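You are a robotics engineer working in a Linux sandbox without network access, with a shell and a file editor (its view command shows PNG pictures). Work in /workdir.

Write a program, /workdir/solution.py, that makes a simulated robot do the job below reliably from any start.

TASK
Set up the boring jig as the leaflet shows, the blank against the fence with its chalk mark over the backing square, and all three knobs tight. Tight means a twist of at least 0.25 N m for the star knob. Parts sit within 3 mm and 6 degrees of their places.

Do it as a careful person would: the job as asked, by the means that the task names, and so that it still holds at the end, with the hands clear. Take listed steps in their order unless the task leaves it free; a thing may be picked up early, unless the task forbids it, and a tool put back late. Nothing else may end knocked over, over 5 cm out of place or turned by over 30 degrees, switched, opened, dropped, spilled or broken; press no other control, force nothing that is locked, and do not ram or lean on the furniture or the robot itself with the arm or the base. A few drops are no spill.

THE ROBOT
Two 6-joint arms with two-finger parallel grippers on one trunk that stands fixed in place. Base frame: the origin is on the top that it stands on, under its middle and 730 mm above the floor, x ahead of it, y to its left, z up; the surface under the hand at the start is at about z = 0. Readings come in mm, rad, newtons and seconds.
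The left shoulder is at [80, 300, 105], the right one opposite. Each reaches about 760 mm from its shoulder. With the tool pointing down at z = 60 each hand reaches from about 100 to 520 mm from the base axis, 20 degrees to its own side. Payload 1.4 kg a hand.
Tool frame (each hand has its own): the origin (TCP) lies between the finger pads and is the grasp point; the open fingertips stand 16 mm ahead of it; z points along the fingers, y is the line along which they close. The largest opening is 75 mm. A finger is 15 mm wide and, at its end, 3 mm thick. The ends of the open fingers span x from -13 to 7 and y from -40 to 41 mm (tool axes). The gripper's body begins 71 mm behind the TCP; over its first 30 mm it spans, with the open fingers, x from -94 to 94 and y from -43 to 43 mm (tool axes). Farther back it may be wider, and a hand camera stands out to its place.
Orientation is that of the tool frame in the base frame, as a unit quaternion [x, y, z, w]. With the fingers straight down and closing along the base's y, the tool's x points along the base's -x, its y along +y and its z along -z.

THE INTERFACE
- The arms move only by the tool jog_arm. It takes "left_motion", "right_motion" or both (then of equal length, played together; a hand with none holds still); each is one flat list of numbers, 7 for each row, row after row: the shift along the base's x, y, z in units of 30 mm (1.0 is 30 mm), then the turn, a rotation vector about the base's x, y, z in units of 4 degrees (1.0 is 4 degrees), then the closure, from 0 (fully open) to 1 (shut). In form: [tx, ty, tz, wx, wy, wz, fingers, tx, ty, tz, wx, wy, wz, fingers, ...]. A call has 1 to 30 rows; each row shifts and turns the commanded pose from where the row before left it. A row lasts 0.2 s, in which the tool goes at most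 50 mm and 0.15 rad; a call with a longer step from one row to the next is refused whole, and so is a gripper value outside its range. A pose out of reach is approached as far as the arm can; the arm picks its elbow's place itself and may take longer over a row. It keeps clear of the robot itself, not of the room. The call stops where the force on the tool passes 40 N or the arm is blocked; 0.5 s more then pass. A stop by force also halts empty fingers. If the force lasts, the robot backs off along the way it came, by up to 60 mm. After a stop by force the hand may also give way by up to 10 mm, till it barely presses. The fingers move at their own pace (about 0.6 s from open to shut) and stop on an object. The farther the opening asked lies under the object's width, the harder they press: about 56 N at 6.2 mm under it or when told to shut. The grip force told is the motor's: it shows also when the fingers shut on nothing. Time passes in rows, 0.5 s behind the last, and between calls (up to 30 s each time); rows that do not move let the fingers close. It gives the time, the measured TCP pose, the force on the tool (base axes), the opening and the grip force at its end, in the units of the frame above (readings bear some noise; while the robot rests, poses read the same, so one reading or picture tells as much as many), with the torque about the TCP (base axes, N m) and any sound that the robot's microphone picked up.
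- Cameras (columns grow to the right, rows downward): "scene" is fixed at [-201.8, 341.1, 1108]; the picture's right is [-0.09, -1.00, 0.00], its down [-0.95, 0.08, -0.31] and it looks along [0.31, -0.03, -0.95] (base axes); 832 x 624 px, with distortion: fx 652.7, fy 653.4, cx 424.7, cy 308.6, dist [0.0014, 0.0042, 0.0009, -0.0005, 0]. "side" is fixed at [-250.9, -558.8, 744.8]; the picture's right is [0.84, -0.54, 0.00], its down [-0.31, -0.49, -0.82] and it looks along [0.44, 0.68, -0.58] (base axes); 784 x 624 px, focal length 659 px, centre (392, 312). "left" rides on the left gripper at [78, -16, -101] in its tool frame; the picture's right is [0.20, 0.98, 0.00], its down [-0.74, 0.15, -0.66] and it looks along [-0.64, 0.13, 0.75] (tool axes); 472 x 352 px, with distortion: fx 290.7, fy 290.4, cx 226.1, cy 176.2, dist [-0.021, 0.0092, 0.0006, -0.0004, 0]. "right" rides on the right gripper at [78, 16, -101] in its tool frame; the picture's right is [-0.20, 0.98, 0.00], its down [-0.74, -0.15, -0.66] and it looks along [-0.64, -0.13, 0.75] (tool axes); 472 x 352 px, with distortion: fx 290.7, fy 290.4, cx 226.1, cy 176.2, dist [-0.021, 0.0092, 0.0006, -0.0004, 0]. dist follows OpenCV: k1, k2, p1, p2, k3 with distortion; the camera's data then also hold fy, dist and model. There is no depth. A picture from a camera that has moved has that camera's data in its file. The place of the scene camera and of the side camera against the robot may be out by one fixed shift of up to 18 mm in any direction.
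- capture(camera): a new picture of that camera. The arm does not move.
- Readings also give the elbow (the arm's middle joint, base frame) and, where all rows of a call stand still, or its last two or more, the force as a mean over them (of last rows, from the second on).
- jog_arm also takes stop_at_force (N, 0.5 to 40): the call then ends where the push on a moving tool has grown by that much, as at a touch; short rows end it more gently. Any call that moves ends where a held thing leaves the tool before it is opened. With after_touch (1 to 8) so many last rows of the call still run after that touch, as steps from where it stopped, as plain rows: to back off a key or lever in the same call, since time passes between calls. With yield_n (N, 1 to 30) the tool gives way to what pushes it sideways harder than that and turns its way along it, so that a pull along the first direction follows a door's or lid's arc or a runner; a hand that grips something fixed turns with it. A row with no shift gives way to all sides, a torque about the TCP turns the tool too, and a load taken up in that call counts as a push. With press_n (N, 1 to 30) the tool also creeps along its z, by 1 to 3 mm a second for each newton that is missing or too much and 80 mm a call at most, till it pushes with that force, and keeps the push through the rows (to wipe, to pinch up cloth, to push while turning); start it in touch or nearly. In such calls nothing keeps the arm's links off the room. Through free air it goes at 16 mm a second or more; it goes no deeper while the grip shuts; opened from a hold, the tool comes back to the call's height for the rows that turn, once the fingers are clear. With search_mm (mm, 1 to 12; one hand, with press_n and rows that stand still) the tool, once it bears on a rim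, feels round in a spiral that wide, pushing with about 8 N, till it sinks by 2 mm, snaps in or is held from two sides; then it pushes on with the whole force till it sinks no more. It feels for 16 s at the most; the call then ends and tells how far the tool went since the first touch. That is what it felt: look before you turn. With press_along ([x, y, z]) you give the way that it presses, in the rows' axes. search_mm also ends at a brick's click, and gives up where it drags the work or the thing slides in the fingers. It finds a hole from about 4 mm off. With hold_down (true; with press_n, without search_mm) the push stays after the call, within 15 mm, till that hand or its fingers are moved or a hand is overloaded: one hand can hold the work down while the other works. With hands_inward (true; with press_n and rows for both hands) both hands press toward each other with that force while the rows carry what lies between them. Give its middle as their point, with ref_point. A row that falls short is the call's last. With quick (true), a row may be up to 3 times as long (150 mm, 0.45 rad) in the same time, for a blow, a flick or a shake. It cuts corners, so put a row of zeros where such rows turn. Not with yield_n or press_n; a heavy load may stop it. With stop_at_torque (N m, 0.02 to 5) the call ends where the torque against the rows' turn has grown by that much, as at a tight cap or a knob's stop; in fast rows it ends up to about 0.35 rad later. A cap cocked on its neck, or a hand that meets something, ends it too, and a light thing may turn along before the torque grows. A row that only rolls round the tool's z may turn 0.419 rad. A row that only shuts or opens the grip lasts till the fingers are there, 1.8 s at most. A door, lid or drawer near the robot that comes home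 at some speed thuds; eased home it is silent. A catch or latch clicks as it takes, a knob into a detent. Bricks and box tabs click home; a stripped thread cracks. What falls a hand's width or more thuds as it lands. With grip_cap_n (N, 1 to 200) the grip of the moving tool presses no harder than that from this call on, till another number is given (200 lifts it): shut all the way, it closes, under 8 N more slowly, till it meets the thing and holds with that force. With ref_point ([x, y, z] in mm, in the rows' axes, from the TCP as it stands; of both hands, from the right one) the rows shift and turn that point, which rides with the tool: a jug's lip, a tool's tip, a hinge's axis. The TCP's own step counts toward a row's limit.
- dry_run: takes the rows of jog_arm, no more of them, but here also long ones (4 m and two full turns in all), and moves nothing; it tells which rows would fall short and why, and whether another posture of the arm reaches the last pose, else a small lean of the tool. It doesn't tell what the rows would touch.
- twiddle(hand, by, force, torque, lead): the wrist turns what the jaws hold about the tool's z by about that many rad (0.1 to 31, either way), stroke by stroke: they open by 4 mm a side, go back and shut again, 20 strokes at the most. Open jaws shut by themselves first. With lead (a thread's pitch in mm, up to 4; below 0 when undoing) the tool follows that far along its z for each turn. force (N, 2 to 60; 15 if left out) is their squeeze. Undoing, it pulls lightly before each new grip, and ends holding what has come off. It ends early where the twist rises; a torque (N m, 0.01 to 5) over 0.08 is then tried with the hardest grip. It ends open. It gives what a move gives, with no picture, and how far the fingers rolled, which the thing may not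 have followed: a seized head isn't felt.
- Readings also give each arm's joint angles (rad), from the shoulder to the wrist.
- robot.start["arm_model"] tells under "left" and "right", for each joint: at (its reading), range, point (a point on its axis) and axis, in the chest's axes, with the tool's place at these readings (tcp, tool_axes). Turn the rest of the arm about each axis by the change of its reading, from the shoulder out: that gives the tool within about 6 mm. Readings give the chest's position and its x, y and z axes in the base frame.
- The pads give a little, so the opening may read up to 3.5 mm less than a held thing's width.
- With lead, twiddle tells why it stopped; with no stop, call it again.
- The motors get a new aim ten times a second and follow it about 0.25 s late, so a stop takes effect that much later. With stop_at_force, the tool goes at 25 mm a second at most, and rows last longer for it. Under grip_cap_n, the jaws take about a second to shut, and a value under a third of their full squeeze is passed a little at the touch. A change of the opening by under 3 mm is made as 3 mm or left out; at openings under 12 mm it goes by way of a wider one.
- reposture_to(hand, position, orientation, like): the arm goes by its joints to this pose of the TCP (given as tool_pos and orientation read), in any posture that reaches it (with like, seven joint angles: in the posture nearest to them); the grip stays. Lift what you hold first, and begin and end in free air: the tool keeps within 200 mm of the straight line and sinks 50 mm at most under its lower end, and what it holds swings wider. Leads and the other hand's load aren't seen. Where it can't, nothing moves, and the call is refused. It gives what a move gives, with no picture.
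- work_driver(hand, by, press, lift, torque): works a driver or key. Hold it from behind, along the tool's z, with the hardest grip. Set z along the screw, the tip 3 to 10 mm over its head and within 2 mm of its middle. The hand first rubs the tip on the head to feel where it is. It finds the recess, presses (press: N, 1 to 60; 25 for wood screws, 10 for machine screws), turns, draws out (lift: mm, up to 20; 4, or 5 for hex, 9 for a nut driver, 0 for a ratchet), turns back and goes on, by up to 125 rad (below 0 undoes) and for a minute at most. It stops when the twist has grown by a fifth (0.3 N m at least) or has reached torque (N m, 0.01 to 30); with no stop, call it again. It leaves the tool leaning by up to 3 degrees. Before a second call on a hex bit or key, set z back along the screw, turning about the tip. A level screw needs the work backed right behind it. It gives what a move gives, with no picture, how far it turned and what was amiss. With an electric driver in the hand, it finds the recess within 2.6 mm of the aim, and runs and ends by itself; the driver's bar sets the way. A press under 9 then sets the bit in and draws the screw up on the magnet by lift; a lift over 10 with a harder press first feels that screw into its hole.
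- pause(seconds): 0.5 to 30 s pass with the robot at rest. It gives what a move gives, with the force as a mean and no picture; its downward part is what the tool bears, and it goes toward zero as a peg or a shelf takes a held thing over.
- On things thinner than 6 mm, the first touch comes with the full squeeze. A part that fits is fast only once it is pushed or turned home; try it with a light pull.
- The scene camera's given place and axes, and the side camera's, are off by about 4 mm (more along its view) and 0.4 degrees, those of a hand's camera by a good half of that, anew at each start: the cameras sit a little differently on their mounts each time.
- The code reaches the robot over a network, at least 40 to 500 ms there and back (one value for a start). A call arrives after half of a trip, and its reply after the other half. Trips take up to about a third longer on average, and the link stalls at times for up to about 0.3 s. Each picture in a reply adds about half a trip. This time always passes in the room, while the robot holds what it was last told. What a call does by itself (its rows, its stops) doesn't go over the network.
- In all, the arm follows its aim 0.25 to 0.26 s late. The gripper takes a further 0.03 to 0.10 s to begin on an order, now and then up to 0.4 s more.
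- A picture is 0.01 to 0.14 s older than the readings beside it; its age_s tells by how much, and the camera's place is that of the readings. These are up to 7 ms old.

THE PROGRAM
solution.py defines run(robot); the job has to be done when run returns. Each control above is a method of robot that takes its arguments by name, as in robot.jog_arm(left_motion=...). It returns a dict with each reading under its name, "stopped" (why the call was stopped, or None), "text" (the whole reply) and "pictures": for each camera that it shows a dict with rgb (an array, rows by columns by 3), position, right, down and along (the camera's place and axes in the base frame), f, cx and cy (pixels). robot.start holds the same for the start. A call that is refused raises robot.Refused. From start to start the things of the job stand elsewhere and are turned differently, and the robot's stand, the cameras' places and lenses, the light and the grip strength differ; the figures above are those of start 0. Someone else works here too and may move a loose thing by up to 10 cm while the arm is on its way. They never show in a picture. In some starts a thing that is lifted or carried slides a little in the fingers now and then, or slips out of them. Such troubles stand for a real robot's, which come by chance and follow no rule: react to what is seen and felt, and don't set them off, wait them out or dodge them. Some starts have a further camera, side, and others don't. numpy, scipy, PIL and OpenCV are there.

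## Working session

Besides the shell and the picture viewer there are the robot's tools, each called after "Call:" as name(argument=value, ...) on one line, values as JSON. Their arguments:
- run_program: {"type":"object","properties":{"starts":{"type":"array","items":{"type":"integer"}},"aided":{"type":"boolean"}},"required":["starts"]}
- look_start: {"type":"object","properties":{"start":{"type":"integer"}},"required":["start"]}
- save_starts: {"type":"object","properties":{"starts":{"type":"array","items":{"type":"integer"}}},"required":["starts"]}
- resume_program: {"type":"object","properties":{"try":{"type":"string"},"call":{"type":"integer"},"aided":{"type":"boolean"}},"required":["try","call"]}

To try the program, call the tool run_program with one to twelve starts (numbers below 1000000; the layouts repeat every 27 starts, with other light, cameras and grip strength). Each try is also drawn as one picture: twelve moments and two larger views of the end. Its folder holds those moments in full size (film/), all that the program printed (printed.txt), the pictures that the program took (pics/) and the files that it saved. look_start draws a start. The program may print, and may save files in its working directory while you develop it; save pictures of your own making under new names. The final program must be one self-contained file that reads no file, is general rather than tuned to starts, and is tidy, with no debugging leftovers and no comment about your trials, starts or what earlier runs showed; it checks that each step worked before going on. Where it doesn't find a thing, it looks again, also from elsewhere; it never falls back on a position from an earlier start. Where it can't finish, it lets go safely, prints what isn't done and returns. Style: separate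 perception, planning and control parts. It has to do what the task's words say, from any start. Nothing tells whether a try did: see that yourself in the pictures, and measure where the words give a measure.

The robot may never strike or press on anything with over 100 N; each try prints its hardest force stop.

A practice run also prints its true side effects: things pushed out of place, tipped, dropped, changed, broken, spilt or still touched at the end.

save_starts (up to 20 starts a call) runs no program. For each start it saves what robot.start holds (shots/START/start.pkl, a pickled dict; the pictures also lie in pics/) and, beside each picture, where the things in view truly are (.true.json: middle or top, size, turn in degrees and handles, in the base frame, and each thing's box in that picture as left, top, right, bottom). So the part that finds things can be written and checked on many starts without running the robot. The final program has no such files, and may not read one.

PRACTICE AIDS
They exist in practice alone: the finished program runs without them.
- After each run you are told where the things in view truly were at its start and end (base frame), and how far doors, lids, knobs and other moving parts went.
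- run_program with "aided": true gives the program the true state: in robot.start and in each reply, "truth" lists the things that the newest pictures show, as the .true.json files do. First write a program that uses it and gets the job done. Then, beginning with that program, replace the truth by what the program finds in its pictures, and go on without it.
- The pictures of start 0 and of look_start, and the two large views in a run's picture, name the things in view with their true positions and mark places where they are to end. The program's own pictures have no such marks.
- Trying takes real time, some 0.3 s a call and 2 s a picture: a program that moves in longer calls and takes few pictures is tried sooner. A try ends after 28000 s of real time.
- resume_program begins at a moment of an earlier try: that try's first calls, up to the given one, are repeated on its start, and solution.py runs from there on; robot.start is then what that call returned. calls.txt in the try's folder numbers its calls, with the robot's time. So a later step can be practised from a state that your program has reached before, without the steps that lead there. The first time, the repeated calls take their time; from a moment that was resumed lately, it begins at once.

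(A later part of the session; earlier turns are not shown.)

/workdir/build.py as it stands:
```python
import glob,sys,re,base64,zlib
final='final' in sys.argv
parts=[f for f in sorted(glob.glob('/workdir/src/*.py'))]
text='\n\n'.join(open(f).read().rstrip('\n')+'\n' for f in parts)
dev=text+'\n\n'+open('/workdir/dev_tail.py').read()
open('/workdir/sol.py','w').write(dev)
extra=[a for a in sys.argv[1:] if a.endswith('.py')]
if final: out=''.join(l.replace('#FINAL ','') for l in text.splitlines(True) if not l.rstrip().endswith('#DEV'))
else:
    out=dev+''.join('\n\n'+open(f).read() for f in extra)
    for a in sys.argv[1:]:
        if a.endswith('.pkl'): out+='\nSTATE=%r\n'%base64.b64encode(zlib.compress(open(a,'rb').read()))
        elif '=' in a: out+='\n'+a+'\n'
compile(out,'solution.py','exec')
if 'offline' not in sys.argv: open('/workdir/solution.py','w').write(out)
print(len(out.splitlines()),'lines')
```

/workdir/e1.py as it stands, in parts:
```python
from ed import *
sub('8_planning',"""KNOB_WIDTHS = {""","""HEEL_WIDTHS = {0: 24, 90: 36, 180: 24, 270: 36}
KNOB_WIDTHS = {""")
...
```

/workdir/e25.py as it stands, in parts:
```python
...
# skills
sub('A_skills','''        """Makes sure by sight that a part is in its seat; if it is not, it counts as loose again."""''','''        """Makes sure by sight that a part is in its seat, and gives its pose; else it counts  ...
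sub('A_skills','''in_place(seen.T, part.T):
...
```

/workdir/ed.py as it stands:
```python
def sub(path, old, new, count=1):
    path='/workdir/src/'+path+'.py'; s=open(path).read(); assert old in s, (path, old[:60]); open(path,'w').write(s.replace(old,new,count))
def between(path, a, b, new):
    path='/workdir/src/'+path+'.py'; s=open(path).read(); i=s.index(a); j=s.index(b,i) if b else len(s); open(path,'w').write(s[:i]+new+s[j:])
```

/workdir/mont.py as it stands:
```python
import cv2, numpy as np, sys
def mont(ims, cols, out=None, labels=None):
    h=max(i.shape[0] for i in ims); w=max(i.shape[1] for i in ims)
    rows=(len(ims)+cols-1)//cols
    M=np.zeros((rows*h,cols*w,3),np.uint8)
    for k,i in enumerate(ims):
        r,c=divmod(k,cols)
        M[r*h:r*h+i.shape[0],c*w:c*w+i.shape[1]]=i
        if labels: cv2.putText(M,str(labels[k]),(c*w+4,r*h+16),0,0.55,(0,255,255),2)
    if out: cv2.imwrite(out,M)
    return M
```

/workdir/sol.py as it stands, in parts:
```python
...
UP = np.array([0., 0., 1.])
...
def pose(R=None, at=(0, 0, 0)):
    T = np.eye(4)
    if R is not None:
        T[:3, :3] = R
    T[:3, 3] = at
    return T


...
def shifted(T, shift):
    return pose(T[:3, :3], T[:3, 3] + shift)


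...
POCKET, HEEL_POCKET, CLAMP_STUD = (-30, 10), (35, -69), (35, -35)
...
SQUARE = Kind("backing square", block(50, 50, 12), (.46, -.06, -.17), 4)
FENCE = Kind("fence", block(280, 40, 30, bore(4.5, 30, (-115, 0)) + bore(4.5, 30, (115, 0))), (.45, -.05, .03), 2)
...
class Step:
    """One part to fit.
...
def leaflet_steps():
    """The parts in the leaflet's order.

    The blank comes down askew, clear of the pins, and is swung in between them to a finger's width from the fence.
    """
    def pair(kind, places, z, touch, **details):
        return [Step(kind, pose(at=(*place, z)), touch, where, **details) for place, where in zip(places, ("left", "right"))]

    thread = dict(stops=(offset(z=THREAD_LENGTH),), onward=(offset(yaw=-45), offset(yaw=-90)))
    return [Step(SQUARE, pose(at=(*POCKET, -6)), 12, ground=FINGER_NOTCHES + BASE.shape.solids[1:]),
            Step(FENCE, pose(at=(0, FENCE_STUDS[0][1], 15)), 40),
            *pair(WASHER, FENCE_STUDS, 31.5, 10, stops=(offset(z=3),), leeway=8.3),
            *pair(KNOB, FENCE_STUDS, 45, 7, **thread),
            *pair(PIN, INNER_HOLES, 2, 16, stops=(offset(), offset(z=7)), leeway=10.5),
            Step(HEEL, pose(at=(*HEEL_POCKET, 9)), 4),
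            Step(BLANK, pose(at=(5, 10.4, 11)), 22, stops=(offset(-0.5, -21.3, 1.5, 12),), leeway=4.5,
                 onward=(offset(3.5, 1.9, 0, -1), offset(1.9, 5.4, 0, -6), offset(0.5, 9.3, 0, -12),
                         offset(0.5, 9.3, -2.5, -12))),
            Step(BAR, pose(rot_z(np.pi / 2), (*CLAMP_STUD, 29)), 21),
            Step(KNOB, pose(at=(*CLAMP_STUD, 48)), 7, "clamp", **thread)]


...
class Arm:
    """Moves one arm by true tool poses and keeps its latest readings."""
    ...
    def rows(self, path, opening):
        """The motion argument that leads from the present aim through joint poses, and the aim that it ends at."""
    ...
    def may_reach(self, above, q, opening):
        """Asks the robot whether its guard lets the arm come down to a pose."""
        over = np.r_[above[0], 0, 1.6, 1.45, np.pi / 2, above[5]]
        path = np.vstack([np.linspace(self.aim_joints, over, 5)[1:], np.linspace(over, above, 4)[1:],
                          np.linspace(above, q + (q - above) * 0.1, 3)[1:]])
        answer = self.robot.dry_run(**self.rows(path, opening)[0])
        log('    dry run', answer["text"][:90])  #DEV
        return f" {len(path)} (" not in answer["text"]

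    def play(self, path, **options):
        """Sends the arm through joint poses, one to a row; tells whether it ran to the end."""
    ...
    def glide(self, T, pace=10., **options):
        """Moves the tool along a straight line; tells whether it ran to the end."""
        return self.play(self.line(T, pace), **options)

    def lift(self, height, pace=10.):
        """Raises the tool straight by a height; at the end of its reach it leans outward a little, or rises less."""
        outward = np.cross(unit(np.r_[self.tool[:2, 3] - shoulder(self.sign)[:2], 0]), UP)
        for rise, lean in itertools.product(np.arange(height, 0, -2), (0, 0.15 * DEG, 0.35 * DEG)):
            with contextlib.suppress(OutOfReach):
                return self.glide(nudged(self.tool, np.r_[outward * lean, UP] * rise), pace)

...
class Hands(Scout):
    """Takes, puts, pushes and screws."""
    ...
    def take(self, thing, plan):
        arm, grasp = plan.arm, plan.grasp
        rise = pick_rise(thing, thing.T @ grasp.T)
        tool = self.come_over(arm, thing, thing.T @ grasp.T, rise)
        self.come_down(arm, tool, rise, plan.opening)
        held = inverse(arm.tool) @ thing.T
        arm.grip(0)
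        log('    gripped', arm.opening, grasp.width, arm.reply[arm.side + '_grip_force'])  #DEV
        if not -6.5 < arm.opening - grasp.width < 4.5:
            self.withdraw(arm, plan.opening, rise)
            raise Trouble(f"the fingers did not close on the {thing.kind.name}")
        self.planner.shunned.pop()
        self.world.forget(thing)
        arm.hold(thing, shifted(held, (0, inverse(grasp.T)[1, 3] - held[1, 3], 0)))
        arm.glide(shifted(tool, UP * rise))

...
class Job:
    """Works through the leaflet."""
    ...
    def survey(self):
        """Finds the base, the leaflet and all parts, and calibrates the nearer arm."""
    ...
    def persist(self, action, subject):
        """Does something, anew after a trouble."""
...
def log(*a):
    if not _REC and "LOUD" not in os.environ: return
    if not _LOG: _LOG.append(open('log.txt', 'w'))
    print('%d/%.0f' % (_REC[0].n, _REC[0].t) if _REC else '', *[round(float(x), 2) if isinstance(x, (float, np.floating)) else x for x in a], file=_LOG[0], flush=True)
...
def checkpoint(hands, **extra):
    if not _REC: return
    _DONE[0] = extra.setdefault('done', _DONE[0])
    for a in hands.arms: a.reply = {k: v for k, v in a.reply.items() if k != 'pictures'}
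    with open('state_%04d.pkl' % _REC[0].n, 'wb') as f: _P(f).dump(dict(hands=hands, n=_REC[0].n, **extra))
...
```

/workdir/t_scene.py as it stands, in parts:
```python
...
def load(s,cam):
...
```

```bash
cd /workdir; grep -h -B3 "FREE HAND.*slipped" runs/0[23]*/log.txt | cut -c1-170; grep -h TROUBLE runs/02[345]*/log.txt runs/03*/log.txt | sed 's/.*TROUBLE//' | sort | uniq -c | sort -rn
```

```text
721/1539     creep [0.63 0.11 1.11] [ 1.5 -0.5  0.2]
722/1540     gripped 27.7 28 52.5
723/1542    stopped: stopped in row 3 (right hand): the held thing left the tool; the commanded pose is now the measured one 6.57 [ 0.4 -0.3 -0.8]
723/1542 FREE HAND 0.0 Trouble('the clamp bar has slipped')
--
164/350     creep [-0.14  0.19 -1.02] [-0.5 -2.2 -0.7]
165/351     gripped 21.9 24 60.2
167/356    stopped: stopped in row 11 (left hand): the held thing left the tool; the commanded pose is now the measured one 145.98 [ 0.3 -1.4 -0.7]
167/356 FREE HAND 0.0 Trouble('the washer has slipped')
--
482/1133     creep [-0.01  0.38  0.02] [-0.5 -0.8 -0.3]
483/1135     gripped 45.5 46 51.6
485/1137    stopped: stopped in row 1 (left hand): the held thing left the tool; the commanded pose is now the measured one 73.62 [-0.1  0.1 -0.5]
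485/1137 FREE HAND 0.0 Trouble('the blank has slipped')
--
88/210     creep [-0.39 -0.01 -0.97] [0.  0.1 0.8]
89/211     gripped 39.8 40 54.7
91/214    stopped: stopped in row 4 (right hand): the held thing left the tool; the commanded pose is now the measured one 92.7 [ 0.2  0.4 -0.1]
91/214 FREE HAND 0.0 Trouble('the fence has slipped')
--
65/187     creep [ 0.3   0.22 -0.61] [-2.6  0.8 -1.1]
66/189     gripped 39.6 40 59.3
68/193    stopped: stopped in row 4 (left hand): the held thing left the tool; the commanded pose is now the measured one 107.94 [-6.6  1.4 -2.8]
68/193 FREE HAND 0.0 Trouble('the fence has slipped')
--
479/1140     creep [ 0.3   0.2  -0.45] [-1.9  0.1 -0.4]
480/1141     gripped 27.5 28 53.7
481/1143    stopped: stopped in row 3 (right hand): the held thing left the tool; the commanded pose is now the measured one 5.65 [-0.4 -1.2 -0.7]
481/1143 FREE HAND 0.0 Trouble('the clamp bar has slipped')
     17  the fence has moved
     13  no grasp reaches the stop pin
      9  no washer is to be seen
      6  no stop pin is to be seen
      6  a pose is out of reach
      5  the star knob is not under the hand
      5  the fingers met something on their way down
      4  the backing square has moved
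      4  no heel block is to be seen
      3  the washer is not under the hand
      3  the stop pin is not where it was
      3  the star knob is not where it was
      2  the washer is not where it was
      2  the stop pin does not go into its place
      2  the heel block is not where it was
      2  the fence is not under the hand
      2  the fence has slipped
      2  the fence does not go into its place
      2  the clamp bar has slipped
      2  the clamp bar has moved
      2  the clamp bar does not go into its place
      2  the backing square does not go into its place
      2  the arm was stopped on its way
      1  there is no free way for the arm
      1  the washer has slipped
      1  the washer does not go into its place
      1  the right hand's camera did not find the base
      1  the heel block has moved
      1  the heel block does not go into its place
      1  the heel block does not come down
      1  the blank has slipped
      1  the blank has moved
      1  the backing square is not under the hand
      1  no star knob is to be seen
```

```bash
cd /workdir; cat > e2.py <<'E'
from ed import *
sub('8_planning',"Step(SQUARE, pose(at=(*POCKET, -6)), 12, ground=","Step(SQUARE, pose(at=(*POCKET, -6)), 12, leeway=6.5, ground=")
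sub('A_skills',"""held[1, 3], 0)))
        arm.glide(shifted(tool, UP * rise))""","""held[1, 3], 0)))
        arm.lift(rise)""")
sub('9_arm',"""        answer = self.robot.dry_run(**self.rows(path, opening)[0])
""","""        try:
            answer = self.robot.dry_run(**self.rows(path, opening)[0])
        except self.robot.Refused:
            return False
""")
E
python3 e2.py; cat dev_tail.py; cat fn.sh; cat m.py
```

```text
import sys, pickle, io, time, base64, zlib, os
np.set_printoptions(linewidth=200, suppress=True, precision=2)
_LOG = []; _REC = []; SKIP = (); LIMIT = 3600
def log(*a):
    if not _REC and "LOUD" not in os.environ: return
    if not _LOG: _LOG.append(open('log.txt', 'w'))
    print('%d/%.0f' % (_REC[0].n, _REC[0].t) if _REC else '', *[round(float(x), 2) if isinstance(x, (float, np.floating)) else x for x in a], file=_LOG[0], flush=True)
def show(T): return np.r_[T[:3, 3], np.degrees(turn_of(T[:3, :3]))]
def keep(name, *data):
    if _REC: pickle.dump(data, open(name + '.pkl', 'wb'))
def overlay(view, things, zoom=1.5, others=()):
    im = cv2.resize(view.rgb[..., ::-1], None, fx=zoom, fy=zoom, interpolation=cv2.INTER_CUBIC)
    for c in cv2.findContours(view.hidden.astype(np.uint8), cv2.RETR_LIST, cv2.CHAIN_APPROX_SIMPLE)[0]:
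        cv2.polylines(im, [(c * zoom).astype(np.int32)], True, (255, 128, 0), 1)
    for k, (shape, T) in enumerate(things):
        uv = visible_edges(view, shape, T, others)[1]
        for p in uv: cv2.circle(im, tuple(np.round(((p + .5) * zoom - .5) * 16).astype(int).tolist()), 10, ((0, 255, 0), (0, 0, 255))[k % 2], -1, cv2.LINE_AA, 4)
    return im
def snap(view, name, things, others=()):
    if _REC:
        cv2.imwrite('o_%04d_%s.jpg' % (_REC[0].n, name), overlay(view, things, 1.5, others))
        pickle.dump((view.T, view.focal, view.centre, view.lens, view.bench_colour, cv2.imencode('.png', view.rgb)[1], cv2.imencode('.png', view.hidden)[1], [T for _, T in things]), open('v_%04d_%s.pkl' % (_REC[0].n, name), 'wb'))
class Rec:
    def __init__(s, robot, n=0): s._r = robot; s.n = n; s.t = 0; s.start = robot.start; s.Refused = robot.Refused; _REC[:] = [s]
    def __getattr__(s, k):
        f = getattr(s._r, k)
        def g(**a):
            if s.t > LIMIT: raise SystemExit
            r = f(**a); s.n += 1; s.t = r.get('time', s.t); return r
        return g
class _P(pickle.Pickler):
    def persistent_id(s, o):
        if isinstance(o, Rec): return 'robot'
        if isinstance(o, Kind): return 'kind ' + o.name
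        if isinstance(o, type) and globals().get(o.__name__) is o and o.__module__ == Kind.__module__: return 'class ' + o.__name__
class _U(pickle.Unpickler):
    def persistent_load(s, i):
        if i == 'robot': return _REC[0] if _REC else None
        if i[:5] == 'class': return globals()[i[6:]]
        return next(k for k in list(globals().values()) if isinstance(k, Kind) and k.name == i[5:])
_DONE = [0]
def checkpoint(hands, **extra):
    if not _REC: return
    _DONE[0] = extra.setdefault('done', _DONE[0])
    for a in hands.arms: a.reply = {k: v for k, v in a.reply.items() if k != 'pictures'}
    with open('state_%04d.pkl' % _REC[0].n, 'wb') as f: _P(f).dump(dict(hands=hands, n=_REC[0].n, **extra))
def restore(robot, blob):
    Rec(robot); d = _U(io.BytesIO(zlib.decompress(base64.b64decode(blob)))).load(); _REC[0].n = d['n']
    job = Job.__new__(Job); h = job.hands = d['hands']; job.world, job.eyes, job.planner = h.world, h.eyes, h.planner
    job.parts = {}; job.steps = leaflet_steps(); job.done = _DONE[0] = d['done']
    return job, d
_run = run
def run(robot):
    try:
        if 'STATE' in globals():
            job, d = restore(robot, STATE)
            return experiment(job, d) if 'experiment' in globals() else job.work()
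        _run(Rec(robot))
    except SystemExit: log('exit')
    except Exception:
        import traceback; log(traceback.format_exc()); print(traceback.format_exc()[-300:])
f () 
{ 
    awk -F/ -v a=$2 -v b=$3 '$1+0>=a && $1+0<=b' runs/$1/log.txt | grep -v 'travel\|settle' | cut -c1-${4:-150}
}
import sys,glob,cv2
from mont import mont
# m.py cols scale run:call ...
cols=int(sys.argv[1]); sc=float(sys.argv[2]); ims=[];lab=[]
for a in sys.argv[3:]:
    r,c=a.split(':')
    for k in c.split(','):
        for f in sorted(glob.glob('runs/%s/o_%04d_*.jpg'%(r,int(k))))[:1]:
            im=cv2.imread(f); s=sc*708/im.shape[1]; ims.append(cv2.resize(im,(int(708*sc),int(528*sc)),interpolation=cv2.INTER_AREA)); lab.append(r[4:]+' '+f.split('/o_')[1][:-4])
mont(ims,cols,'v/a.png',lab)
```

```bash
cd /workdir; cat > x_drop.py <<'E'
_DROP = [False]; _RNG = np.random.default_rng(int(time.time() * 1000) % 100000 + os.getpid())
_arrive = Arm.arrive
def arrive(self, path):
    if self.load and _DROP[0]:
        _DROP[0] = False
        k = int(_RNG.integers(0, min(len(path), 15)))
        if k: self.play(path[:k])
        log('DROP', self.load.kind.name, k, len(path), (self.tool @ self.held)[:3, 3])
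        self.asked_opening = min(self.width + 14, 75); self.play([path[k]])
        self.asked_opening = 0; self.play([path[k]])
    return _arrive(self, path)
Arm.arrive = arrive
Hands.tighten = lambda self, knob, seat: None
Job.ATTEMPTS = 5
def work(self):
    self.survey()
    for step in self.steps:
        checkpoint(self.hands, done=self.done); log('STEP', step.name); self.planner.shunned.clear()
        _DROP[0] = step.kind.name not in globals().get('SPARE', ())
        try: self.persist(self.fit, step)
        except Trouble as t:
            log('FAILED', step.name, t); print('FAILED', step.name, t)
            if step.kind is FENCE: return
        self.done += 1
Job.work = work
import builtins
def print(*a):
    if not str(a[0]).startswith('Trying'): builtins.print(*a)
E
python3 build.py x_drop.py; cp -r src src_032
```

```text
2906 lines
```

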